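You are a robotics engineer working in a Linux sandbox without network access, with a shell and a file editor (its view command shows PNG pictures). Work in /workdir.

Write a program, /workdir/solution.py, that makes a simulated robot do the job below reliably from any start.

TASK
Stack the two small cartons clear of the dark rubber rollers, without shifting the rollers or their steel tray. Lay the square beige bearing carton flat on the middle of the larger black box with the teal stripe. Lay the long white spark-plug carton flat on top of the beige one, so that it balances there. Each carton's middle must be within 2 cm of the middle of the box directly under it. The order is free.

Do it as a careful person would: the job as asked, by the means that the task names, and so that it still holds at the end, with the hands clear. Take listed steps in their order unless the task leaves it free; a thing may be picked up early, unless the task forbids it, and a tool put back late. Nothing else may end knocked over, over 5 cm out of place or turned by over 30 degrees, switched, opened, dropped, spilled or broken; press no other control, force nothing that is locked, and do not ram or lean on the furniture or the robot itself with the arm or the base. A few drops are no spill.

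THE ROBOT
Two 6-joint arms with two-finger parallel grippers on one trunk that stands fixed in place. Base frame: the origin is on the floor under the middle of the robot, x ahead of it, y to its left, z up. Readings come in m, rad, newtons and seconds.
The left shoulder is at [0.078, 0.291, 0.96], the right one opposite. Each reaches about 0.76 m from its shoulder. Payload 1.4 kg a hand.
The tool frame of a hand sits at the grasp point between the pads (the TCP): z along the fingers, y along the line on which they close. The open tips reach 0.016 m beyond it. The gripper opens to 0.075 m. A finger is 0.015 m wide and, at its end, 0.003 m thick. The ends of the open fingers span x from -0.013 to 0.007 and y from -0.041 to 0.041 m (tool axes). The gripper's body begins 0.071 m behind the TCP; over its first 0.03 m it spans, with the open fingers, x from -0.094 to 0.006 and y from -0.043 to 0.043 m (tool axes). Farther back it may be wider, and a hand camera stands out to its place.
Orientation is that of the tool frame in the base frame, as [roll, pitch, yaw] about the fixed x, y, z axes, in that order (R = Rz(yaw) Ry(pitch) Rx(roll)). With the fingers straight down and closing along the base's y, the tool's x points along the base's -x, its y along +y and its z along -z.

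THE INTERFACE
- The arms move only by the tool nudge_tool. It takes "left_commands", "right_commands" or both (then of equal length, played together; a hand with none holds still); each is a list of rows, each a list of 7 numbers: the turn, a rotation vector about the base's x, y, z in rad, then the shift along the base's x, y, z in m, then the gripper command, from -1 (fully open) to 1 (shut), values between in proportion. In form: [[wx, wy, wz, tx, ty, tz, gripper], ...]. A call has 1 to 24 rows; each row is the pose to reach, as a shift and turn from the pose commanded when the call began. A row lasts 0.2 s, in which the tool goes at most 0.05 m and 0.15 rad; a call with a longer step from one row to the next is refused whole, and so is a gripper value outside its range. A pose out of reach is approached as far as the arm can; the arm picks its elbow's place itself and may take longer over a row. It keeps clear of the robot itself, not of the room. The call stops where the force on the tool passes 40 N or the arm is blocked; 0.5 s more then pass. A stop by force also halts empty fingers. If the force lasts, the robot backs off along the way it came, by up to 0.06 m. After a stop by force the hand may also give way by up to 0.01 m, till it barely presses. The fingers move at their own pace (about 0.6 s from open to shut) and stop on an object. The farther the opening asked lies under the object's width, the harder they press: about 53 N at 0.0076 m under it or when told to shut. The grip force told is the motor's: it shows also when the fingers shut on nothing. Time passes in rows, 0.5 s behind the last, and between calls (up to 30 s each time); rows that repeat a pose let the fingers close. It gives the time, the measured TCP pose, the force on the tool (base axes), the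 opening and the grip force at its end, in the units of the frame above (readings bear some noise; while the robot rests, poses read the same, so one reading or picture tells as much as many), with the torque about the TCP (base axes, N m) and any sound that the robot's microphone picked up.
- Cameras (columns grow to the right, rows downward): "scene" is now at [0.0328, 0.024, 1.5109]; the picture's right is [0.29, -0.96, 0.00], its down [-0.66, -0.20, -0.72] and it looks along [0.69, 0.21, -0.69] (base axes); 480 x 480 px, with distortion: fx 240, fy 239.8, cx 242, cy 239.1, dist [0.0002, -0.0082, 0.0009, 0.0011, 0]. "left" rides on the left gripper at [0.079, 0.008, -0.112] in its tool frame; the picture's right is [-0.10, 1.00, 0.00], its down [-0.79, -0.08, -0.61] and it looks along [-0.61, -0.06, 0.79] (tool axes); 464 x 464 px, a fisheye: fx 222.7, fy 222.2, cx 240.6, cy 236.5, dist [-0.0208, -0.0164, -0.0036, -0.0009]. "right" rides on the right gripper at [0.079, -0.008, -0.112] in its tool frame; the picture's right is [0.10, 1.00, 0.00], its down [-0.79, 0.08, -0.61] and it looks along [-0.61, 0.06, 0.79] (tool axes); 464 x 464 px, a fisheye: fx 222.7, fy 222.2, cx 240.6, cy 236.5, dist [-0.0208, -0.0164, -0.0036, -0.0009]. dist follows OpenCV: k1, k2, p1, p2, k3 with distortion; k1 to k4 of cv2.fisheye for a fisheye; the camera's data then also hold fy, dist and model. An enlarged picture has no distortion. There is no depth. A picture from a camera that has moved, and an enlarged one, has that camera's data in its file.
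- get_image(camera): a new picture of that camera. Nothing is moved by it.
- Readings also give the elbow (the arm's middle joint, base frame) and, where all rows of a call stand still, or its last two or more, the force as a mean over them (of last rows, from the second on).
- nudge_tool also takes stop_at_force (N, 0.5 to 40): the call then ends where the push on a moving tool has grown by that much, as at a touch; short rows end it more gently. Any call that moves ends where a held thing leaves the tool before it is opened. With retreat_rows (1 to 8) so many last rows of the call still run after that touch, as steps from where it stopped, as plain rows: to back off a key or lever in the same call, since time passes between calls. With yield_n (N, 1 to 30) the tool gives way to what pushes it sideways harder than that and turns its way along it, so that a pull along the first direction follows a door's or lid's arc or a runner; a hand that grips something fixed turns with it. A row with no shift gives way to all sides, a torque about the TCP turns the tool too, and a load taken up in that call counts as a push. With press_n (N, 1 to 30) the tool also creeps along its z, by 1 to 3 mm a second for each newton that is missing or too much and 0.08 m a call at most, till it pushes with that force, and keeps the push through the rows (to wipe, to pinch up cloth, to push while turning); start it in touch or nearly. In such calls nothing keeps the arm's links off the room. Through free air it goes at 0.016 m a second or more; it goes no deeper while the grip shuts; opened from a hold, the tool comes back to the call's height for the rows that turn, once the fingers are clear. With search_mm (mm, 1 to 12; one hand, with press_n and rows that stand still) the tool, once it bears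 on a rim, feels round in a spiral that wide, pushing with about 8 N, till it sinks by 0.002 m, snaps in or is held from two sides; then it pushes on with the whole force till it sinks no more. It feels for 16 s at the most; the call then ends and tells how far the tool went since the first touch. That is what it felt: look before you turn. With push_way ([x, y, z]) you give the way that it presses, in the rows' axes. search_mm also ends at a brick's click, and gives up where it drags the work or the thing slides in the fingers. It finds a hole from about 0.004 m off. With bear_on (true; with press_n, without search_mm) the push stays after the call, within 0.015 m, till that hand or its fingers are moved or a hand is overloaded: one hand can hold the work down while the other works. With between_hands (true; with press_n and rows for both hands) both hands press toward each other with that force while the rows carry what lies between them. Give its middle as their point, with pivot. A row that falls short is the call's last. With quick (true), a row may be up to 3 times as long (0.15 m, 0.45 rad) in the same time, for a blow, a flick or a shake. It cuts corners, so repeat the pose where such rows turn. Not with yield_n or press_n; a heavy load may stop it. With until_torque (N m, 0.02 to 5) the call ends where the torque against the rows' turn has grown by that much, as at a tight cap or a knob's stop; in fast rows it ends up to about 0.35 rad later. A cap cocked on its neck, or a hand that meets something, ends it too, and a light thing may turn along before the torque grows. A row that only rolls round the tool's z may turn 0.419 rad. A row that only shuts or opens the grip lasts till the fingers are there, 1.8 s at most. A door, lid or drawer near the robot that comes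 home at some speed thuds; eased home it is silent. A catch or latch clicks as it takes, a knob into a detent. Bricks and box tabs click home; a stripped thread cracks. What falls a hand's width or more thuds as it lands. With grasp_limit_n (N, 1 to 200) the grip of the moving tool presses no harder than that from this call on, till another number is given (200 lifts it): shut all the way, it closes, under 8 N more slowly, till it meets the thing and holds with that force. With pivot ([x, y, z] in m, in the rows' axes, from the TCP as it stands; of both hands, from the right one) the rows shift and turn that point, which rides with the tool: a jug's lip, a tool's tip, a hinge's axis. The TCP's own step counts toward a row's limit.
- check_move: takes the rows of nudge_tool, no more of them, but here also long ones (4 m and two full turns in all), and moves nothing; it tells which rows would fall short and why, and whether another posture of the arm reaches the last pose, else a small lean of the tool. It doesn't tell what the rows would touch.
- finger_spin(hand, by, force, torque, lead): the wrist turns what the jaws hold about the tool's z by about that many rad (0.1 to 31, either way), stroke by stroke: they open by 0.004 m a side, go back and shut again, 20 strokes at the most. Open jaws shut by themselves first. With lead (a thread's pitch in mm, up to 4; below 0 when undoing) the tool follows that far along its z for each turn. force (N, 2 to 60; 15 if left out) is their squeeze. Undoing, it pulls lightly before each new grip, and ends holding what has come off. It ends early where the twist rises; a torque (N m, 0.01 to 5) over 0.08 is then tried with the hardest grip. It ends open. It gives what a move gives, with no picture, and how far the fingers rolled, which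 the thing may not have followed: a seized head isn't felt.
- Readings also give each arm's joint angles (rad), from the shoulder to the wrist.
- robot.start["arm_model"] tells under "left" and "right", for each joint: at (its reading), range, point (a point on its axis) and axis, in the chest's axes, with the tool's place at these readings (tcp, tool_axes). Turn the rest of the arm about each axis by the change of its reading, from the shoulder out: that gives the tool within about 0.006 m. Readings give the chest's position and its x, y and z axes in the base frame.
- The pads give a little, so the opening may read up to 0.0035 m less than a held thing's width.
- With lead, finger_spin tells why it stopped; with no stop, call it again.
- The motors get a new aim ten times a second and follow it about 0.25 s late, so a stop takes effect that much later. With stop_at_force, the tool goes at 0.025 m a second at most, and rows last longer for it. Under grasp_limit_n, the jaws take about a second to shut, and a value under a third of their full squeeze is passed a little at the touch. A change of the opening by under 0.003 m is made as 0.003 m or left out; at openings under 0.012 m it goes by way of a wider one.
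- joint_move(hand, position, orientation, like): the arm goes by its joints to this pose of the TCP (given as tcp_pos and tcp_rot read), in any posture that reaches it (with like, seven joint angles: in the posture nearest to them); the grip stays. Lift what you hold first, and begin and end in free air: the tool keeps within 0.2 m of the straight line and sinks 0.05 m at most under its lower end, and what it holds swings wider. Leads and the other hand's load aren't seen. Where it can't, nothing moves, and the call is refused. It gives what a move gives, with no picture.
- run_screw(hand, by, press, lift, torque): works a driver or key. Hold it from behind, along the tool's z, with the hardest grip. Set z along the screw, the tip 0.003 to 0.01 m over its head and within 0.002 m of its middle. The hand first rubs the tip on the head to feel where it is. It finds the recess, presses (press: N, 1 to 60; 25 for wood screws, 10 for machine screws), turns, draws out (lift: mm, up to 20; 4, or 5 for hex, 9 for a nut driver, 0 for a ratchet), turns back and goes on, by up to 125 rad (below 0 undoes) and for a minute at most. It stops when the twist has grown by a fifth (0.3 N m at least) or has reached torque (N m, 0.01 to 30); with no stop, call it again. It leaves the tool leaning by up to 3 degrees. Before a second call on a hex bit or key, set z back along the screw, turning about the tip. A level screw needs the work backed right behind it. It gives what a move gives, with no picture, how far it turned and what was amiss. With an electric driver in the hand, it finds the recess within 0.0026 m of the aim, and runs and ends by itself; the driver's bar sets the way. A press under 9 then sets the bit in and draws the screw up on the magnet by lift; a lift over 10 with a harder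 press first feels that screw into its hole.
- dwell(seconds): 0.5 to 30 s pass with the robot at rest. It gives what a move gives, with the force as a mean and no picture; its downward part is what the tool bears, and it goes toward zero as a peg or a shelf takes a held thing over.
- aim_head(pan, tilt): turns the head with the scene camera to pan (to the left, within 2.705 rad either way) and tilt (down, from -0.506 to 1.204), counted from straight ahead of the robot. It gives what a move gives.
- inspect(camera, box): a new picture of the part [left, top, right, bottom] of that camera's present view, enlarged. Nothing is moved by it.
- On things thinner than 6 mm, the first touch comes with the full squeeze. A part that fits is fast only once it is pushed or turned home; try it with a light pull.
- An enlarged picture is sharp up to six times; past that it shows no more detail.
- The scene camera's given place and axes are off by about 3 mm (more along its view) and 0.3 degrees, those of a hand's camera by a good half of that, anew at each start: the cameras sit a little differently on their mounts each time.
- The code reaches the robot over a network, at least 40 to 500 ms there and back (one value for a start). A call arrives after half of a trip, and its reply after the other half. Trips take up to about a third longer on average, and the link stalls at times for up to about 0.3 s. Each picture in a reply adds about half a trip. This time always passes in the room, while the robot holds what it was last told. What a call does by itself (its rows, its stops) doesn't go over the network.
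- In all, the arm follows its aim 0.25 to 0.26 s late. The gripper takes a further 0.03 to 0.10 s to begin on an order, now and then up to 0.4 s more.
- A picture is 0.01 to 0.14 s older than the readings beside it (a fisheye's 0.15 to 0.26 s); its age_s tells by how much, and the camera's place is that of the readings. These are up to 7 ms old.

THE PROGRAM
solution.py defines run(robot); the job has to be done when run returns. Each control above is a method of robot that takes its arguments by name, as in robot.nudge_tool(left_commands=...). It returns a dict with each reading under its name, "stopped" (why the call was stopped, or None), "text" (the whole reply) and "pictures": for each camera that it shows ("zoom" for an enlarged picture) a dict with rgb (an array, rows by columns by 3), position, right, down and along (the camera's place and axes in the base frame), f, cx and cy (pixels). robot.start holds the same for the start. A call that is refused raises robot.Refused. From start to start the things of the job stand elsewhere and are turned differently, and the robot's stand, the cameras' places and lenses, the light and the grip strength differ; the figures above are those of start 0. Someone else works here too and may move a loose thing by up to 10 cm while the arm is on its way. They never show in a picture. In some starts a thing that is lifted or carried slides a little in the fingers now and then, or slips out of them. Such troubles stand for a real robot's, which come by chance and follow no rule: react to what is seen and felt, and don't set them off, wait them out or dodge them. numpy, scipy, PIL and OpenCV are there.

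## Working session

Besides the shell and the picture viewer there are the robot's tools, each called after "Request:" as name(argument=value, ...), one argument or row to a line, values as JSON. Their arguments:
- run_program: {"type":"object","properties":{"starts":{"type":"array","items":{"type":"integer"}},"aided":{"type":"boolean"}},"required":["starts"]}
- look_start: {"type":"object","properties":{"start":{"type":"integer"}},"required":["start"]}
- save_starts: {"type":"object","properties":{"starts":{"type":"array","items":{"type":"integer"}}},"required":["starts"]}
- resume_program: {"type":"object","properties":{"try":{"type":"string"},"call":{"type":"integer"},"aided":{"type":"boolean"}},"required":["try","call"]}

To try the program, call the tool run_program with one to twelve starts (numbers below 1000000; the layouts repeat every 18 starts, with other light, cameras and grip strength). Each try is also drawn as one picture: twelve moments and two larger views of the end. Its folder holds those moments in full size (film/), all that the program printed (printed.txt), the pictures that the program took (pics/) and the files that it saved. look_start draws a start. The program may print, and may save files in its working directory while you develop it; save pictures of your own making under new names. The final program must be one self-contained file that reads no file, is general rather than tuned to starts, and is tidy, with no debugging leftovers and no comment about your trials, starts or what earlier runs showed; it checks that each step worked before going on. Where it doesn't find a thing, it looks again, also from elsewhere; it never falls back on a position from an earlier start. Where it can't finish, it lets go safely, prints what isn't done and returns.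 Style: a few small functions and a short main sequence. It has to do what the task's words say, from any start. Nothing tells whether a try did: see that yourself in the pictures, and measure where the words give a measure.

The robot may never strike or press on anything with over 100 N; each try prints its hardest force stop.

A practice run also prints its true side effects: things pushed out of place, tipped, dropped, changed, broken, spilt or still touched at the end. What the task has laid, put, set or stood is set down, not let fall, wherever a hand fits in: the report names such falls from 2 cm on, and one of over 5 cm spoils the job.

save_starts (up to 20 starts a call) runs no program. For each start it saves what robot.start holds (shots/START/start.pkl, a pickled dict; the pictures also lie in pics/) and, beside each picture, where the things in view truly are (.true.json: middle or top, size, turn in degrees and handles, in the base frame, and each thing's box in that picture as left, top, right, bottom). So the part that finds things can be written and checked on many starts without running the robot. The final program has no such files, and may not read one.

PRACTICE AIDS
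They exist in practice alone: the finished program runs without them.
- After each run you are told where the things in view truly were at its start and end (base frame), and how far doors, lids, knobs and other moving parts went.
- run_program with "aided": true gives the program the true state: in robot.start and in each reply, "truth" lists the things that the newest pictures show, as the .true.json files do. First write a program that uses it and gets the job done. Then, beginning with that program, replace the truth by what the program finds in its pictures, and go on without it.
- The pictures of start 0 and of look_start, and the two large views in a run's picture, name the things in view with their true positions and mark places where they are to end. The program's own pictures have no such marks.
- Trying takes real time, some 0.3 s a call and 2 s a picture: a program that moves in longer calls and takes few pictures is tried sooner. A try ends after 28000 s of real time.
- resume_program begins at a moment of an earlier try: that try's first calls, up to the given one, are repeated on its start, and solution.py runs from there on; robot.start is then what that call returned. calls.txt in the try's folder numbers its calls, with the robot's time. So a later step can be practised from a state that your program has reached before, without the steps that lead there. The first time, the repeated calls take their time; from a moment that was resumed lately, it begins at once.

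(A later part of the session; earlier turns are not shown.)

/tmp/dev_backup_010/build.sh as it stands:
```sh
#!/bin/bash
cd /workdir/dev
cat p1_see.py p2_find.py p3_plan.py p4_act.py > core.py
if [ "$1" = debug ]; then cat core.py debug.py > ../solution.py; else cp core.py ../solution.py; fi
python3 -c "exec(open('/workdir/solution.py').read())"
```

View /tmp/m.png

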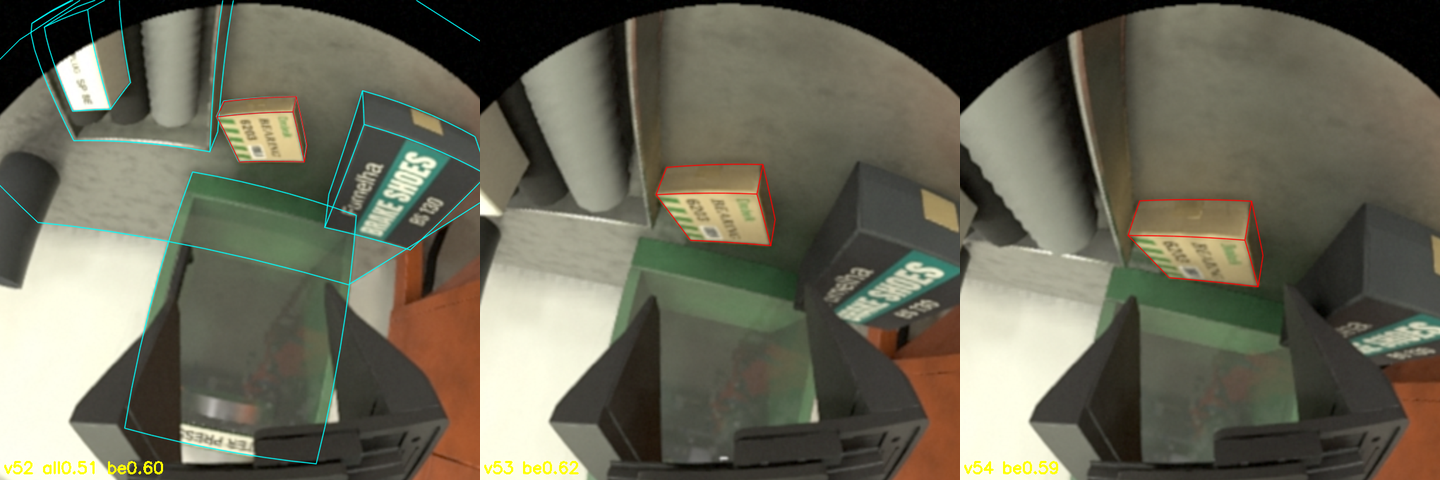

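```bash
cd /workdir/dev; cat build.sh; wc -l p*.py; cat p4_act.py
```

```text
#!/bin/bash
# build.sh [debug [whitedrops beigedrops salt upto moves]]
cd /workdir/dev
cat p1_see.py p2_find.py p3_plan.py p4_act.py > core.py
if [ "$1" = debug ]; then (cat core.py; echo "_DROPS, _SALT, _DROP_UPTO, _MOVES = dict(white=${2:-0}, beige=${3:-0}), ${4:-0}, ${5:-0.75}, ${6:-0}"; cat debug.py) > ../solution.py; else cp core.py ../solution.py; fi
python3 -c "exec(open('/workdir/solution.py').read())"
  300 p1_see.py
  119 p2_find.py
  176 p3_plan.py
  346 p4_act.py
   54 probe_desc.py
  995 total


# ---------------------------------------------------------------- acting

PARK = {"left": tool((0.20, 0.27, 1.0), 0, 0), "right": tool((0.22, -0.33, 1.0), 0, 0)}
READY = {"left": tool((0.33, 0.13, 1.0), -0.25, 0.5), "right": tool((0.33, -0.17, 1.0), 0.25, 0.5)}
SAFE_HEIGHT = TABLE_TOP + 0.16
CARRY_GAP = 0.015
GRIP_FORCE, TOUCH_FORCE = 12, 4
SAG, PRESSING = 0.02, 0.024  # a free hand may stay this far under its command; this far over it, it presses
SLOW, STEADY, BRISK = 0.002, 0.012, 0.03  # paces, for each row
WIDE, NARROW = (0.01, 0.015, 0.02), (0.004,)  # how far a hand may be off: at first, and once measured
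FROM_ABOVE = (0.012, 0.012, 0.005, 0.01, 0.01, 0.05)  # spreads for one thing, with x along the hand's heading
FROM_CLOSE = (0.0015, 0.003, 0.003, 0.006, 0.006, 0.03)
SIGHTED = {"all": 0.38, "one": 0.35, "held": 0.4}  # least matches in a hand's view
ATTEMPTS = 12


class Arm:
    """One arm. Its true tool pose is the read one times an error, which the hand camera keeps measuring."""

    def __init__(self, robot, side):
        self.robot, self.side, self.reply = robot, side, robot.start
        self.error, self.opening, self.closed, self.load = np.eye(4), WIDEST, False, {}
        self.command = self.reading()[2, 3]  # the height that the hand has been told

    def reading(self):
        turn = Rotation.from_euler("xyz", self.reply[f"{self.side}_tcp_rot"]).as_rotvec()
        return pose(self.reply[f"{self.side}_tcp_pos"], turn)

    def place(self):
        return self.reading() @ self.error

    def lag(self):
        return self.reading()[2, 3] - self.command

    def width(self):
        return self.reply[f"{self.side}_width"]

    def holds(self, name):
        return self.closed and SIZE[name][1] - 0.005 < self.width() < norm(SIZE[name][1:]) + 0.003

    def play(self, steps, **options):
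        """Run rows of turns and shifts; gives why they were stopped, if they were."""
        grip = 1.0 if self.closed else 1 - 2 * float(self.opening) / WIDEST
        rows = [[*map(float, step), grip] for step in steps]
        self.reply = self.robot.nudge_tool(**{f"{self.side}_commands": rows}, **options)
        self.command = self.reading()[2, 3] if self.reply["stopped"] else self.command + rows[-1][5]
        return self.reply["stopped"]

    def move(self, goal, pace=STEADY):
        """Go straight to a pose, starting and stopping gently."""
        shift, turn = difference(self.reading(), goal @ inv(self.error))
        count = min(int(max(norm(shift) / pace, norm(turn) / 0.09)) + 1, 23)
        shares = np.sin(np.linspace(0, np.pi / 2, count + 1)[1:]) ** 2
        if self.play(np.outer([*shares, 1], np.r_[turn, shift])):
            raise Trouble(f"the {self.side} arm was {self.reply['stopped']}")

    def reach_out(self, goal):
        """Bring the parked hand to a pose over the table, or short of it: a nearly straight arm would swing."""
        short = max(0.035 - posture(self, goal[None])[0][0], 0)
        self.move(READY[self.side], BRISK)
        self.move(pose(short * unit((SHOULDER[self.side] - goal[:3, 3]) * (1, 1, 0))) @ goal, BRISK)

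    def glide(self, goal):
        """Go to a pose or somewhat over it, however the joints sag."""
        self.move(pose((0, 0, self.lag() + SAG)) @ goal)

    def descend(self, goal, steered=True):
        """Come down to a pose by ever shorter steps, as the joints stick and slip.

        Unless steered, the hand keeps to its line but for sideways: a joint that has to turn back may let it drop.
        """
        for _ in range(10):
            offset = (self.place() - goal)[:3, 3]
            aside, height = offset @ goal[:3, 1], max(offset[2] / 2 - 0.004, 0)
            if offset[2] < 0.002 and abs(aside) < 0.002 and (norm(offset[:2]) < 0.005 or not steered):
                return
            if not -2 * SAG < self.lag() < PRESSING:
                raise Trouble(f"the {self.side} hand has met something")
            if steered:
                self.move(raised(goal, height))
            else:
                self.move(pose(-aside * goal[:3, 1]) @ raised(self.place(), min(height - offset[2], 0)), SLOW)

    def sink(self, depth):
        """Go down slowly, by that much at most, until the load bears on something."""
        self.play(np.outer(np.linspace(0, depth, 13)[1:], (0, 0, 0, 0, 0, -1)), stop_at_force=TOUCH_FORCE)

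    def open(self, opening):
        self.opening, self.closed, self.load = opening, False, {}
        self.play(np.zeros((2, 6)))

    def shut(self):
        self.closed = True
        self.play(np.zeros((4, 6)), grasp_limit_n=GRIP_FORCE)

    def look(self):
        """The hand camera's view, in the tool's frame, once the arm has come to rest."""
        for _ in range(5):
            before = self.reading()
            self.play(np.zeros((1, 6)))
            if norm((self.reading() - before)[:3, 3]) < 0.0006:
                break
        return View(self.robot.get_image(camera=self.side)["pictures"][self.side], inv(self.reading()))

    def compare(self, view, world, names, frame, spread):
        """The move, in the tool frame, that takes the named things to where a view shows them; and its match."""
        seen = {name: inv(self.place()) @ place for name, place in world.items()}
        fingers = [(pose((-0.04, y * (self.width() / 2 + 0.0125), -0.03)), (0.095, 0.025, 0.09)) for y in (-1, 1)]
        return fit([view], seen, frame, spread, fingers + boxes_of(self.load), names)

    def locate(self, view, world, names, reaches):
        """Correct the hand's error by where it sees the named things together; tells whether they were there."""
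        for reach in reaches:
            move, match = self.compare(view, world, names, np.eye(4), reach * np.array([1, 1, 1, 6, 6, 6]))
            if match > SIGHTED["all"]:
                self.error = self.error @ inv(move)
                return True
        return False

    def sight(self, view, world, name, spread, limit):
        """The pose in which a view shows one thing; None if that is not within the limit of its place."""
        frame = inv(self.place()) @ levelled(self.place(), world[name][:3, 3])
        move, match = self.compare(view, world, [name], frame, spread)
        seen = self.place() @ move @ inv(self.place()) @ world[name]
        return seen if match > SIGHTED["one"] and norm((seen - world[name])[:3, 3]) < limit else None

    def home_on(self, view, world, name):
        """Correct the hand's error by one thing, if it is there. That gives a shift, but too little to tell a turn."""
        seen = self.sight(view, world, name, FROM_CLOSE, 0.005)
        if seen is None:  # the whole table tells whether it is the hand that is off
            self.locate(view, world, list(world), NARROW)
            seen = self.sight(view, world, name, FROM_CLOSE, 0.009)
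        if seen is not None:
            self.error = inv(self.reading()) @ pose((world[name] - seen)[:3, 3]) @ self.place()
        return seen is not None

    def park(self):
        """Take the hand out of the head's view. What it still holds is first lowered on to whatever is below."""
        if any(map(self.holds, self.load)):
            self.sink(0.12)
        if self.closed:
            self.open(self.opening)
        if self.place()[0, 3] > READY[self.side][0, 3]:
            self.move(raised(self.place(), max(SAFE_HEIGHT - self.place()[2, 3], 0.0)), 0.02)
            self.move(READY[self.side], BRISK)
        if norm(difference(self.reading(), PARK[self.side])[0]) > 0.03:
            self.move(PARK[self.side] @ self.error, BRISK)
        self.command = self.reading()[2, 3]


def head_survey(robot, pan, tilt):
    """What the head camera finds on the table, and its view."""
    robot.aim_head(pan=pan, tilt=tilt)
    view = View(robot.get_image(camera="scene")["pictures"]["scene"])
    press, match = find(view, "press", (0.8, 0), (0.3, 0.42))
    if match < FOUND["press"]:
        return {}, view
    view = View(robot.inspect(camera="scene", box=pixel_box(view, work_middle(press), 0.34))["pictures"]["zoom"])
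    press = find(view, "press", press[:2, 3], (0.06, 0.06))[0]
    world = {"press": press, "table": pose(press[:3, 3] + TABLE)}
    read_table(view, world)
    return world, view


def hand_views(arms, world, spot):
    """Views of a spot from each hand, in the base frame."""
    views, middle = [], work_middle(world["press"])
    x, y = middle[:2] + (spot - middle)[:2].clip((-0.1, -0.15), (0.02, 0.15))
    for arm, side in zip(arms, (1, -1)):
        arm.reach_out(tool((x - 0.07, y + 0.04 * side, SAFE_HEIGHT), -0.25 * side, 28 * DEG))
        view = arm.look()
        if arm.locate(view, world, [name for name in world if name not in CARTONS], WIDE):
            views.append(View(view.camera, arm.place() @ inv(arm.reading())))
        arm.park()
    return views


def examine(arms, head, world, name):
    """The pose of a carton that may lie anyhow, from the head's view and the hands' together."""
    middle, boxes = work_middle(world["press"]), boxes_of(world, [name])
    hint = world[name] if name in world else find(head, name, middle, boxes=boxes)[0]
    views = [head, *hand_views(arms, world, hint[:3, 3])]
    for first in range(len(views)):
        if first:
            hint = find(views[first], name, middle, boxes=boxes)[0]
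        leaning = find_tumbled(views[first:] + views[:first], world, name, hint[:3, 3])
        place, match = settle(views, world, name, *leaning, boxes)
        if match > FOUND["tumbled"] and len(views) > 1:
            return place
    raise Trouble(f"the {name} carton is not to be seen")


def survey(robot, arms, disturbed):
    """Where everything is. The hands help to look for what the head does not find and what may have tumbled."""
    world, head = {}, None
    for pan, tilt in ((0, 0.88), (0.2, 0.8), (-0.2, 0.95)):
        if len(world) < len(SIZE):
            world, head = max((world, head), head_survey(robot, pan, tilt), key=lambda found: len(found[0]))
    if world and not {"tray", "black"} <= set(world):
        for view in hand_views(arms, world, work_middle(world["press"])):
            read_table(view, world)
    if not {"tray", "black"} <= set(world):
        raise Trouble("the tray or the black box is not to be seen")
    for name in CARTONS:
        if name not in world or disturbed and not rests_on(world, name):
            world[name] = examine(arms, head, world, name)
    return world


def approach(arm, world, name, grasp):
    """Come down to a grasp, steering by the hand camera until the fingers stand just over the carton."""
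    for looks, height in enumerate((0.055, 0.025, 0.025, 0.025)):
        arm.descend(raised(grasp.place, height), steered=looks < 2)
        if not arm.home_on(arm.look(), world, name):
            raise Trouble(f"the {name} carton is not where it was")
        if looks and abs((inv(grasp.place) @ arm.place())[1, 3]) < 0.002:
            break
    arm.descend(grasp.place, steered=False)


def pick(plan, world):
    """Take a carton out of the world into the hand."""
    arm, name = plan.arm, plan.name
    above = raised(plan.grasp.place, 0.1)
    above[2, 3], arm.opening = max(above[2, 3], SAFE_HEIGHT), plan.grasp.opening
    arm.reach_out(above)
    view = arm.look()
    if not arm.locate(view, world, list(world), WIDE):
        raise Trouble(f"the {arm.side} hand does not see the table as it was")
    world[name] = arm.sight(view, world, name, FROM_ABOVE, 0.015)
    if world[name] is None:
        raise Trouble(f"the {name} carton is not where it was")
    plans = (best_transfer([arm], world, name, plan.base, plan.spot, choices, 0.5) for choices in (PLAIN, CRAMPED))
    plan = next(filter(None, plans), None)
    if plan is None:
        raise Trouble(f"the {arm.side} arm has no room for the {name} carton")
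    arm.opening = plan.grasp.opening
    approach(arm, world, name, plan.grasp)
    arm.shut()
    if not arm.holds(name):
        raise Trouble(f"the fingers missed the {name} carton")
    lay_at, arm.load = inv(arm.place()) @ world.pop(name), {name: plan.grasp.held}
    if arm.width() > SIZE[name][1] + 0.004:  # held by its edges, as it lay
        arm.load[name] = min(lay_at @ alike(name), key=lambda held: norm(held - plan.grasp.held))


def check_hold(arm, view, name):
    """Make sure that the carton is still in the hand, and measure how it has slid there."""
    if not arm.holds(name):
        raise Trouble(f"the {name} carton is no longer in the hand")
    roll = 0.03 + 12 * max(arm.width() - SIZE[name][1], 0)
    move, match = fit([view], arm.load, arm.load[name], (0.006, 0.0015, 0.006, roll, 0, 0.03))
    if match > SIGHTED["held"]:
        arm.load[name] = move @ arm.load[name]


def watch(arm, world, name, base=None):
    """Take a look on the way: at the carton in the hand, at the table and, if one is named, at the base."""
    view = arm.look()
    check_hold(arm, view, name)
    arm.locate(view, world, list(world), NARROW)
    if base in BASE.values() and not arm.home_on(view, world, base):
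        raise Trouble(f"the {base} box is not where it was")


def least_lift(arm, world, name, path):
    """How far a path has to be raised for the hand and its load to pass clear of everything."""
    obstacles, options = solids(world), []
    for height in np.arange(0.016, 0.12, 0.005):
        tools = raised(path, height)
        load = apply(tools @ arm.load[name], skin(name))
        gap = min(np.min(room(arm, tools, arm.width(), obstacles)), distance(load, obstacles).min())
        options.append((min(gap, CARRY_GAP), -height))
    return -max(options)[1]


def carry(arm, world, name, landing):
    """Bring the carton over its landing in short stages, each as low as is safe."""
    stages, height = between(arm.place(), landing, 0.055), 0
    for here, there in zip(stages, stages[1:]):
        before, height = height, least_lift(arm, world, name, between(here, there, 0.01))
        if height > before:
            arm.glide(raised(here, height))
        watch(arm, world, name)
        arm.glide(raised(there, height))


def lay(arm, world, name, base, spot):
    """Set the held carton down on a spot of a box or of the table, and take the hand away."""
    def landing_for(care, near=None):
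        cost, landing = best_landing(arm, world, name, arm.load[name], spot, care, near)
        if np.isinf(cost):
            raise Trouble(f"the {arm.side} arm has no room to lay the {name} carton")
        return landing

    landing = landing_for(0.5)
    carry(arm, world, name, landing)
    for height in (0.016, 0.005):
        watch(arm, world, name, base)
        landing = landing_for(0, landing)
        arm.descend(pose((0, 0, height)) @ landing)
    arm.sink(0.02)
    arm.open(OPENING[name])
    arm.move(raised(arm.place(), 0.05))


def spare_spot(arm, world, name, base):
    """Where the held carton can be put down on the table, well away from a base that may have moved."""
    for spot in free_spots(world, name):
        clear = base == "table" or norm(spot - world[base][:3, 3]) > 0.22
        if clear and np.isfinite(best_landing(arm, world, name, arm.load[name], spot, 0.8)[0]):
            return spot
    raise Trouble(f"there is no place to put the {name} carton down")


def transfer(plan, world):
    """Carry out a Plan. If the carton cannot be laid as planned, it is put on the table."""
    pick(plan, world)
    try:
        lay(plan.arm, world, plan.name, plan.base, plan.spot)
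    except Trouble:
        if plan.arm.holds(plan.name):
            lay(plan.arm, world, plan.name, "table", spare_spot(plan.arm, world, plan.name, plan.base))
        raise


def run(robot):
    arms, undone, disturbed = [Arm(robot, "left"), Arm(robot, "right")], CARTONS, False
    for attempt in range(ATTEMPTS + 1):
        try:
            for arm in arms:
                arm.park()
            world = survey(robot, arms, disturbed)
            undone = [name for name in CARTONS if not rests_on(world, name)]
            if not undone or attempt == ATTEMPTS:
                break
            transfer(next_step(arms, world), world)
        except (Trouble, robot.Refused) as trouble:
            disturbed = True
            print(f"Looking again: {trouble}.")
    for name in undone:
        print(f"Not done: the {name} carton does not lie on the middle of the {BASE[name]} box.")
    if not undone:
        print("Both cartons are stacked on the black box.")
```

```bash
cd /workdir/dev; cat p1_see.py p2_find.py
```

```text
"""Stack the bearing carton on the black box and the spark-plug carton on the bearing carton.

The things are found by fitting boxes of their sizes to the pictures. Each round surveys the table, plans the
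next transfer and carries it out under the hand camera, until a survey shows the finished stack.
Poses are 4x4 matrices in the base frame; lengths are in metres.
"""
from collections import namedtuple
from itertools import product

import cv2
import numpy as np
from numpy.linalg import inv, norm
from scipy.spatial.transform import Rotation

SIZE = {
    "beige": np.array([0.055, 0.055, 0.020]),
    "white": np.array([0.085, 0.028, 0.028]),
    "black": np.array([0.140, 0.090, 0.040]),
    "tray": np.array([0.180, 0.130, 0.025]),
    "press": np.array([0.160, 0.180, 0.260]),
    "table": np.array([0.500, 0.600, 0.030]),
}
BASE = {"beige": "black", "white": "beige"}  # what each carton is to lie on
CARTONS = tuple(BASE)
OFF_MIDDLE = 0.015  # the 2 cm that are allowed, less what the pictures may be out
STRIPE = (-0.0137, 0.018)  # the teal band across the black box's top
ROLLERS, ROLLER_RADIUS = np.array([(0, y, 0.007) for y in (-0.037, 0, 0.037)]), 0.0165  # their middles in the tray
TABLE_TOP = 0.80
# The table's middle and the fixed parts round it (middle, size), counted from the middle of the green press.
TABLE = (-0.114, -0.122, -0.145)
FIXTURES = (
    ((-0.185, 0.54, 0.07), (0.53, 0.60, 0.52)),  # blast cabinet
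    ((-0.47, 0.34, 0.005), (0.04, 0.06, 0.08)),  # its valve
    ((-0.105, -0.065, 0.02), (0.04, 0.02, 0.12)),  # handle of the press
    ((-0.02, -0.34, -0.05), (0.26, 0.17, 0.16)),  # corner with the jug
)
DEG = np.pi / 180
RNG = np.random.default_rng(0)


class Trouble(Exception):
    """A step has not worked."""


# ---------------------------------------------------------------- geometry

def pose(shift=(0, 0, 0), turn=(0, 0, 0)):
    """Pose(s) from shift(s) and rotation vector(s)."""
    shift, turn = np.broadcast_arrays(np.asarray(shift, float), np.asarray(turn, float))
    out = np.zeros(shift.shape[:-1] + (4, 4))
    out[..., :3, :3] = Rotation.from_rotvec(turn.reshape(-1, 3).copy()).as_matrix().reshape(turn.shape + (3,))
    out[..., :3, 3], out[..., 3, 3] = shift, 1
    return out


def apply(poses, points):
    return points @ np.swapaxes(poses[..., :3, :3], -1, -2) + poses[..., None, :3, 3]


def ramp(value, low, high):
    return np.clip((value - low) / (high - low), 0, 1)


def unit(vectors):
    return vectors / norm(vectors, axis=-1, keepdims=True)


def difference(start, goal):
    """The shift and the rotation vector, in base axes, that lead from one pose to another."""
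    return goal[:3, 3] - start[:3, 3], Rotation.from_matrix(goal[:3, :3] @ start[:3, :3].T).as_rotvec()


def between(start, goal, pace):
    """Poses along the straight way from one pose to another, no farther apart than the pace."""
    shift, turn = difference(start, goal)
    share = np.linspace(0, 1, int(max(norm(shift), 0.1 * norm(turn)) / pace) + 2)[:, None]
    return pose(start[:3, 3] + share * shift, share * turn) @ pose(-start[:3, 3]) @ start


def lean(place):
    return np.arccos(min(abs(place[2, 2]), 1))


def levelled(place, middle):
    return pose(middle, (0, 0, np.arctan2(place[1, 0], place[0, 0])))


def alike(name):
    """The turns that leave a box looking the same."""
    cube = pose(turn=Rotation.create_group("O").as_rotvec())
    return cube[norm(abs(SIZE[name] @ cube[:, :3, :3]) - SIZE[name], axis=1) < 1e-6]


def upright(name, place):
    return max(place @ alike(name), key=lambda other: other[2, 2])


def skin(name):
    """Points all over a box, in its frame."""
    return np.array([p for p in product(np.linspace(-1, 1, 5), repeat=3) if max(map(abs, p)) == 1]) * SIZE[name] / 2


def boxes_of(things, without=()):
    return [(place, SIZE[name]) for name, place in things.items() if name not in without]


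def solids(world, without=()):
    """All that the hands have to keep clear of, as boxes with a padding round them: (pose, size, padding)."""
    fixed = [(pose(world["press"][:3, 3] + middle), size) for middle, size in FIXTURES]
    rollers = [(world["tray"] @ pose(middle), (0.11, 0, 0), ROLLER_RADIUS) for middle in ROLLERS]
    return rollers + [(*box, 0) for box in fixed + boxes_of(world, without)]


def distance(points, obstacles):
    """Signed distance from each point to the nearest of the solids."""
    nearest = np.full(points.shape[:-1], np.inf)
    for place, size, padding in obstacles:
        over = abs((points - place[:3, 3]) @ place[:3, :3]) - np.asarray(size) / 2
        nearest = np.minimum(nearest, norm(over.clip(0), axis=-1) + over.max(-1).clip(None, 0) - padding)
    return nearest


def hidden(eye, points, boxes):
    """Which points are behind one of the boxes (pose, size), seen from the eye."""
    out = np.zeros(len(points), bool)
    for place, size in boxes:
        start, ends = apply(inv(place), eye[None]), apply(inv(place), points)
        cuts = (np.outer((-0.5, 0.5), np.asarray(size) - 0.003)[:, None] - start) / (ends - start + 1e-12)
        enter, leave = cuts.min(0).max(1), cuts.max(0).min(1)
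        out |= (enter < leave) & (leave > 0) & (enter < 1)
    return out


def top_of(world, name):
    return world[name][:3, 3] + (0, 0, SIZE[name][2] / 2)


def rests_on(world, name):
    """Whether a carton lies flat on top of its base, near enough to the middle."""
    offset = world[name][:3, 3] - top_of(world, BASE[name])
    return norm(offset[:2]) < OFF_MIDDLE and abs(offset[2] - SIZE[name][2] / 2) < 0.006 and lean(world[name]) < 8 * DEG


# ---------------------------------------------------------------- seeing

SLOPES = 12  # edge maps, one for each direction of a line in the picture
COLOURS = ("beige", "white", "black", "teal", "press", "table", "rubber")


def edge_maps(rgb):
    """For each slope, how clearly a straight edge runs through each pixel (0 to 1)."""
    img = cv2.GaussianBlur(rgb.astype(np.float32), (0, 0), 0.7)
    light = cv2.GaussianBlur(img.mean(2), (0, 0), 5) + 25
    img = cv2.transform(img, np.array([[0.33, 0.33, 0.33], [1, -1, 0], [0.5, 0.5, -1]]))
    dx, dy = (cv2.Sobel(img, -1, *d, scale=1 / 8) for d in ((1, 0), (0, 1)))
    v, u = np.mgrid[-6:7, -6:7]
    maps = []
    for slope in np.arange(SLOPES) * np.pi / SLOPES:
        c, s = float(np.cos(slope)), float(np.sin(slope))
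        line = np.exp(-((u * c + v * s) / 4) ** 2 - ((v * c - u * s) / 0.7) ** 2)
        maps.append(norm(cv2.filter2D(dy * c - dx * s, -1, line / line.sum()), axis=2) / light)
    strongest = cv2.dilate(np.max(maps, 0), np.ones((5, 5)))
    return [(m / (strongest + 0.012)) ** 2 for m in maps]


def colour_maps(rgb):
    """How well each pixel fits each of COLOURS, judged against the picture's own grey."""
    log = np.log(cv2.GaussianBlur(rgb.astype(np.float32), (0, 0), 1) + 8)
    tone = np.dstack([log[..., 0] - log[..., 1], log[..., 1] - log[..., 2], log.mean(2)])
    red, yellow, light = np.moveaxis(tone - np.median(tone[rgb.max(2) > 25], 0), 2, 0)
    teal = ramp(red, -0.15, -0.35) * ramp(yellow, 0.2, 0.08)
    return [
        ramp(yellow, 0.07, 0.17) * ramp(red, -0.08, 0.02) * ramp(red, 0.5, 0.35) * ramp(light, -0.8, 0.2),
        ramp(light, 0.1, 0.75) * ramp(yellow, 0.18, 0.08),
        ramp(light, 0.0, -0.35) * ramp(np.hypot(red, yellow), 0.4, 0.25),
        cv2.morphologyEx(teal, cv2.MORPH_CLOSE, np.ones((13, 13))),
        ramp(red, -0.1, -0.25) * ramp(yellow, 0.05, 0.2),
        ramp(abs(light), 0.5, 0.25) * ramp(np.hypot(red, yellow), 0.2, 0.1),
        ramp(light, -0.35, -0.65) * ramp(np.hypot(red, yellow), 0.25, 0.15),
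    ]


class View:
    """A picture, as edge and colour maps at three degrees of blur, with its camera."""

    def __init__(self, camera, frame=np.eye(4)):
        self.camera, self.eye = camera, apply(frame, np.array([camera["position"]]))[0]
        self.axes = frame[:3, :3] @ np.array([camera[k] for k in ("right", "down", "along")]).T
        self.height, self.width = camera["rgb"].shape[:2]
        edges, colours = edge_maps(camera["rgb"]), colour_maps(camera["rgb"])
        self.levels = []
        for blur in (3, 1, 0):
            wide = [cv2.dilate(m, np.ones((2 * blur + 1,) * 2)) for m in edges] + colours
            maps = [cv2.GaussianBlur(m, (0, 0), blur + 0.3)[1:-1, 1:-1] for m in wide]
            self.levels.append(np.vstack([np.pad(m, 1) for m in maps]).astype(np.float32))

    def project(self, points):
        cam = self.camera
        x, y, z = np.moveaxis(((points - self.eye) @ self.axes).astype(np.float32), -1, 0)
        if cam.get("model") == "fisheye":
            side = np.hypot(x, y) + 1e-9
            angle = np.arctan2(side, z).clip(0, 1.4)
            scale = angle * np.polyval(np.float32([*cam["dist"][::-1], 1]), angle ** 2) / side
        else:
            scale = 1 / np.maximum(z, 1e-3)
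        return np.stack([cam["cx"] + cam["f"] * x * scale, cam["cy"] + cam.get("fy", cam["f"]) * y * scale], -1)

    def shows(self, pixels):
        inside = ((pixels > 4) & (pixels < (self.width - 5, self.height - 5))).all(-1)
        if self.camera.get("model") == "fisheye":
            inside &= norm(pixels - (self.camera["cx"], self.camera["cy"]), axis=-1) < 0.485 * self.width
        return inside

    def match(self, level, marks, poses):
        """How well the marks meet their maps for each of the poses (0 to 1)."""
        points, layers, weights = marks
        pixels = self.project(apply(poses, points))
        u = pixels[..., 0].clip(0, self.width - 1)
        v = pixels[..., 1].clip(0, self.height - 1) + self.height * layers
        return cv2.remap(self.levels[level], u.astype(np.float32), v.astype(np.float32), cv2.INTER_LINEAR) @ weights


def outline(name, eye):
    """Edges (start, end, weight) and coloured spots of a box that face the eye, in the box's frame."""
    half, axes = SIZE[name] / 2, np.eye(3)
    edges, spots = [], []
    for a, b, c in ((0, 1, 2), (1, 2, 0), (2, 0, 1)):
        for sb, sc in product((-1, 1), repeat=2):
            faces = int(sb * eye[b] > half[b]) + int(sc * eye[c] > half[c])
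            middle = (sb * axes[b] + sc * axes[c]) * half
            if faces:
                edges.append((middle - axes[a] * half, middle + axes[a] * half, 1 / faces))
        facing = (abs(eye[a]) - half[a]) / norm(eye) * half[b] * half[c]
        for u, v in product((-0.8, -0.27, 0.27, 0.8), repeat=2):
            if facing > 0:
                spots.append(((np.sign(eye[a]) * axes[a] + u * axes[b] + v * axes[c]) * half, name, facing))
    if name == "black" and eye[2] > half[2]:
        edges += [(np.array([-half[0], y, half[2]]), np.array([half[0], y, half[2]]), 1) for y in STRIPE]
        spots = [s for s in spots if s[0][2] < half[2] or abs(s[0][1]) > 0.02]
        share = sum(s[2] for s in spots) / 16
        spots += [((x, y, half[2]), "teal", share) for x in np.linspace(-0.06, 0.06, 8) for y in (-0.007, 0.011)]
    if name == "tray":
        spots = [((x, y, 0.02), "rubber", 1) for x in (-0.04, -0.015, 0.015, 0.04) for y in (-0.043, -0.03, 0)]
        spots += [((x, y, -half[2]), "table", 1) for x in (-0.11, 0.12) for y in (-0.08, 0, 0.08)]
        for middle, side in product(ROLLERS, (-1, 1)):
            rim = middle + side * ROLLER_RADIUS * unit(np.cross(axes[0], eye - middle))
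            edges.append((rim - 0.06 * axes[0], rim + 0.06 * axes[0], 0.6))
    return edges, spots


def marks_of(view, name, place, boxes=()):
    """Points of a box that the view should show, the map that each should meet, and their weights."""
    edges, spots = outline(name, apply(inv(place), view.eye[None])[0])
    steps = np.linspace(0.08, 0.92, 8)[:, None]
    rim = apply(place, np.vstack([a + steps * (b - a) for a, b, _ in edges]))
    ahead = apply(place, np.vstack([a + (steps + 0.05) * (b - a) for a, b, _ in edges]))
    run = view.project(ahead) - view.project(rim)
    slopes = np.round(np.arctan2(run[:, 1], run[:, 0]) / np.pi * SLOPES) % SLOPES
    along = np.sqrt(norm(run, axis=1) + 1e-6) * np.repeat([e[2] for e in edges], len(steps))
    area = np.array([s[2] for s in spots])
    points = np.vstack([rim, apply(place, np.array([s[0] for s in spots]))])
    layers = np.r_[slopes, [SLOPES + COLOURS.index(s[1]) for s in spots]]
    weights = np.r_[0.7 * along / along.sum(), 0.3 * area / area.sum()]
    seen = view.shows(view.project(points)) & ~hidden(view.eye, points, boxes)
    return points, layers, weights * seen / max(weights @ seen, 0.4)


def fit(views, things, frame, spread, boxes=(), names=None):
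    """The common move that lays the things on their pictures, and their match (by differential evolution).

    spread: how far they may be off, as three shifts along and three turns about the frame's axes.
    boxes: what else may hide them.  names: the things that count, if not all do.
    """
    def moves(z):
        return frame @ pose(z[:, :3] * spread[:3], z[:, 3:] * spread[3:]) @ inv(frame)

    def marks_after(view, move):
        moved = {name: move @ place for name, place in things.items()}
        each = [marks_of(view, name, moved[name], [*boxes, *boxes_of(moved, [name])]) for name in names or things]
        points, layers, weights = (np.concatenate(part) for part in zip(*each))
        return apply(inv(move), points), layers, weights / max(weights.sum(), 1)

    def score(z):
        tried = moves(z)
        return np.mean([view.match(level, its, tried) for view, its in zip(views, marks)], 0) - 0.004 * (z ** 2).sum(1)

    count = 250 if len(names or things) > 1 else 150
    crowd, best = RNG.normal(size=(count * 10, 6)) * (np.asarray(spread) > 0), np.eye(4)
    for level in range(3):
        marks = [marks_after(view, best) for view in views]
        crowd = crowd[np.argsort(-score(crowd))[:count]]
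        scores = score(crowd)
        for _ in range(20):
            leaders = crowd[RNG.choice(np.argsort(-scores)[:count // 4], count)]
            step = leaders - crowd + RNG.permutation(crowd) - RNG.permutation(crowd)
            trial = crowd + RNG.uniform(0.3, 1, (count, 1)) * step
            gain = score(trial) - scores
            crowd[gain > 0], scores = trial[gain > 0], scores + gain.clip(0)
        best = moves(crowd[[scores.argmax()]])[0]
    return best, float(np.mean([view.match(2, marks_after(view, best), best[None]) for view in views]))


# ---------------------------------------------------------------- finding

ON_LEVEL = (0.008, 0.008, 0, 0, 0, 0.15)  # spreads for fit: a box that stands on a known level
ALONG_SIGHT = (0.007, 0.007, 0.025, 0.15, 0.15, 0.15)  # a loose carton, in the camera's axes
TURNS = {"press": (0, 1), "tray": (-45, 46), "black": (0, 360), "beige": (0, 90), "white": (0, 180)}  # degrees
FOUND = {"press": 0.45, "tray": 0.42, "black": 0.42, "beige": 0.44, "white": 0.56, "covered": 0.37, "tumbled": 0.4}
FLAT_BONUS = 0.12  # a carton is taken to lie flat unless a leaning one matches better by this much


def best_fit(views, name, guesses, spread, boxes=()):
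    """The best fit of a box from several first guesses, as (pose, match)."""
    found = []
    for place in guesses:
        frame = pose(place[:3, 3])
        if spread is ALONG_SIGHT:
            frame[:3, :3] = views[0].axes
        move, match = fit(views, {name: place}, frame, spread, boxes)
        found.append((move @ place, match))
    return max(found, key=lambda one: one[1])


def scan(views, name, places, shifts, count):
    """Try each of the poses with each of the shifts; gives the few that meet the pictures best."""
    grid = pose(shifts)
    scores = np.array([sum(view.match(0, marks_of(view, name, place), grid) for view in views) for place in places])
    return [grid[scores[i].argmax()] @ places[i] for i in np.argsort(-scores.max(1))[:count]]


def turned(name, middle):
    return [pose(middle, (0, 0, turn * DEG)) for turn in range(*TURNS[name], 15)]


def level_grid(pitch, count):
    return pitch * np.array(list(product(range(-count, count + 1), range(-count, count + 1), [0])))


def find(view, name, middle, reach=(0.18, 0.3), boxes=()):
    """Search the table round the middle for a box that lies about flat; gives its pose and match."""
    height = TABLE_TOP + (0.04 if name in CARTONS else SIZE[name][2] / 2)
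    xs, ys = (np.arange(0.06 - r, r, 0.12) + m for m, r in zip(middle, reach))
    places = [place for spot in product(xs, ys, [height]) for place in turned(name, spot)]
    guesses = scan([view], name, places, level_grid(0.008, 7), 5)
    return best_fit([view], name, guesses, ALONG_SIGHT if name in CARTONS else ON_LEVEL, boxes)


def find_tumbled(views, world, name, middle):
    """Search several views for a carton that lies anyhow, near where the first view shows the middle."""
    places = pose(middle, Rotation.from_quat(RNG.normal(size=(400, 4))).as_rotvec())
    ways = np.array([*views[0].axes.T[:2], unit(middle - views[0].eye)])
    shifts = 0.006 * np.array(list(product(range(-3, 4), range(-3, 4), range(-6, 7)))) @ ways
    options = []
    for guess in scan(views, name, places, shifts, 10):
        place, match = best_fit(views, name, [guess], ALONG_SIGHT, boxes_of(world, [name]))
        sunk = -distance(apply(place, skin(name)), solids(world, [name, "tray"])).min()
        options.append((upright(name, place), match - 0.3 * ramp(sunk, 0.005, 0.035)))
    return max(options, key=lambda option: option[1])


def settle(views, world, name, place, match, boxes):
    """Pictures tell distance badly, so slide a carton along the line of sight till it rests on something.

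    It is taken to lie flat where that fits the pictures about as well. Gives its pose and match.
    """
    sight, around, half = unit(place[:3, 3] - views[0].eye), solids(world, [name]), SIZE[name][2] / 2
    slides = np.linspace(-1, 1, 81) * (0.04 if len(views) == 1 else 0.005)
    places = pose(np.outer(slides, sight)) @ place
    gaps = distance(apply(places, skin(name)), around).min(1)
    leaning = places[np.argmin(abs(gaps) + 0.05 * abs(slides))], match
    roller_bed = (world["tray"] @ pose(ROLLERS[1]), (0.12, 0.107, 2 * ROLLER_RADIUS))
    supports, flats = [(*box, 0) for box in (roller_bed, *boxes_of(world, [name]))], []
    for support, size, _ in supports:
        slide = (support[2, 3] + size[2] / 2 + half - place[2, 3]) / sight[2]
        middle = place[:3, 3] + slide * sight
        if abs(slide) < 0.07 and abs(distance(middle, supports) - half) < 0.002:
            guesses = [levelled(place, middle), *scan(views, name, turned(name, middle), level_grid(0.003, 4), 1)]
            flats.append(best_fit(views, name, guesses, ON_LEVEL, boxes))
    return max([leaning, *flats], key=lambda option: option[1] - (option is leaning) * FLAT_BONUS / len(views))


def stack_in(view, black, loose):
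    """The cartons as a stack on the black box, if that fits the view about as well as the white's loose fit; or {}."""
    stack = {}
    for name, rise, least in (("white", 0.054, max(loose - FLAT_BONUS, FOUND["white"])), ("beige", 0.03, FOUND["covered"])):
        guesses = turned(name, black[:3, 3] + (0, 0, rise))
        stack[name], match = best_fit([view], name, guesses, ON_LEVEL, boxes_of(stack))
        if match < least:
            return {}
    return stack


def work_middle(press):
    """The middle of the table's front part, where the work lies."""
    return np.r_[press[:2, 3] + TABLE[:2] - (0.08, 0), TABLE_TOP]


def read_table(view, world):
    """Look in a view for the things that the world still lacks, and put those that are found into it."""
    seen, fits = {}, {}
    for name in ("white", "beige", "black", "tray"):
        if name not in world:
            boxes = boxes_of(seen, ["black"])
            fits[name] = (*find(view, name, work_middle(world["press"]), boxes=boxes), boxes)
            if fits[name][1] > FOUND[name]:
                seen[name] = fits[name][0]
    world.update({name: seen[name] for name in seen if name not in CARTONS})
    if "tray" in world and "black" in world:
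        if "white" in fits and "beige" in fits:
            world.update(stack_in(view, world["black"], fits["white"][1]))
        for name in CARTONS:
            if name in seen and name not in world:
                world[name] = upright(name, settle([view], world, name, *fits[name])[0])


def pixel_box(view, middle, radius):
    u, v = view.project(middle)
    half = min(view.camera["f"] * radius / norm(middle - view.eye), u, v, view.width - u, view.height - v)
    return [round(float(side)) for side in (u - half, v - half, u + half, v + half)]
```

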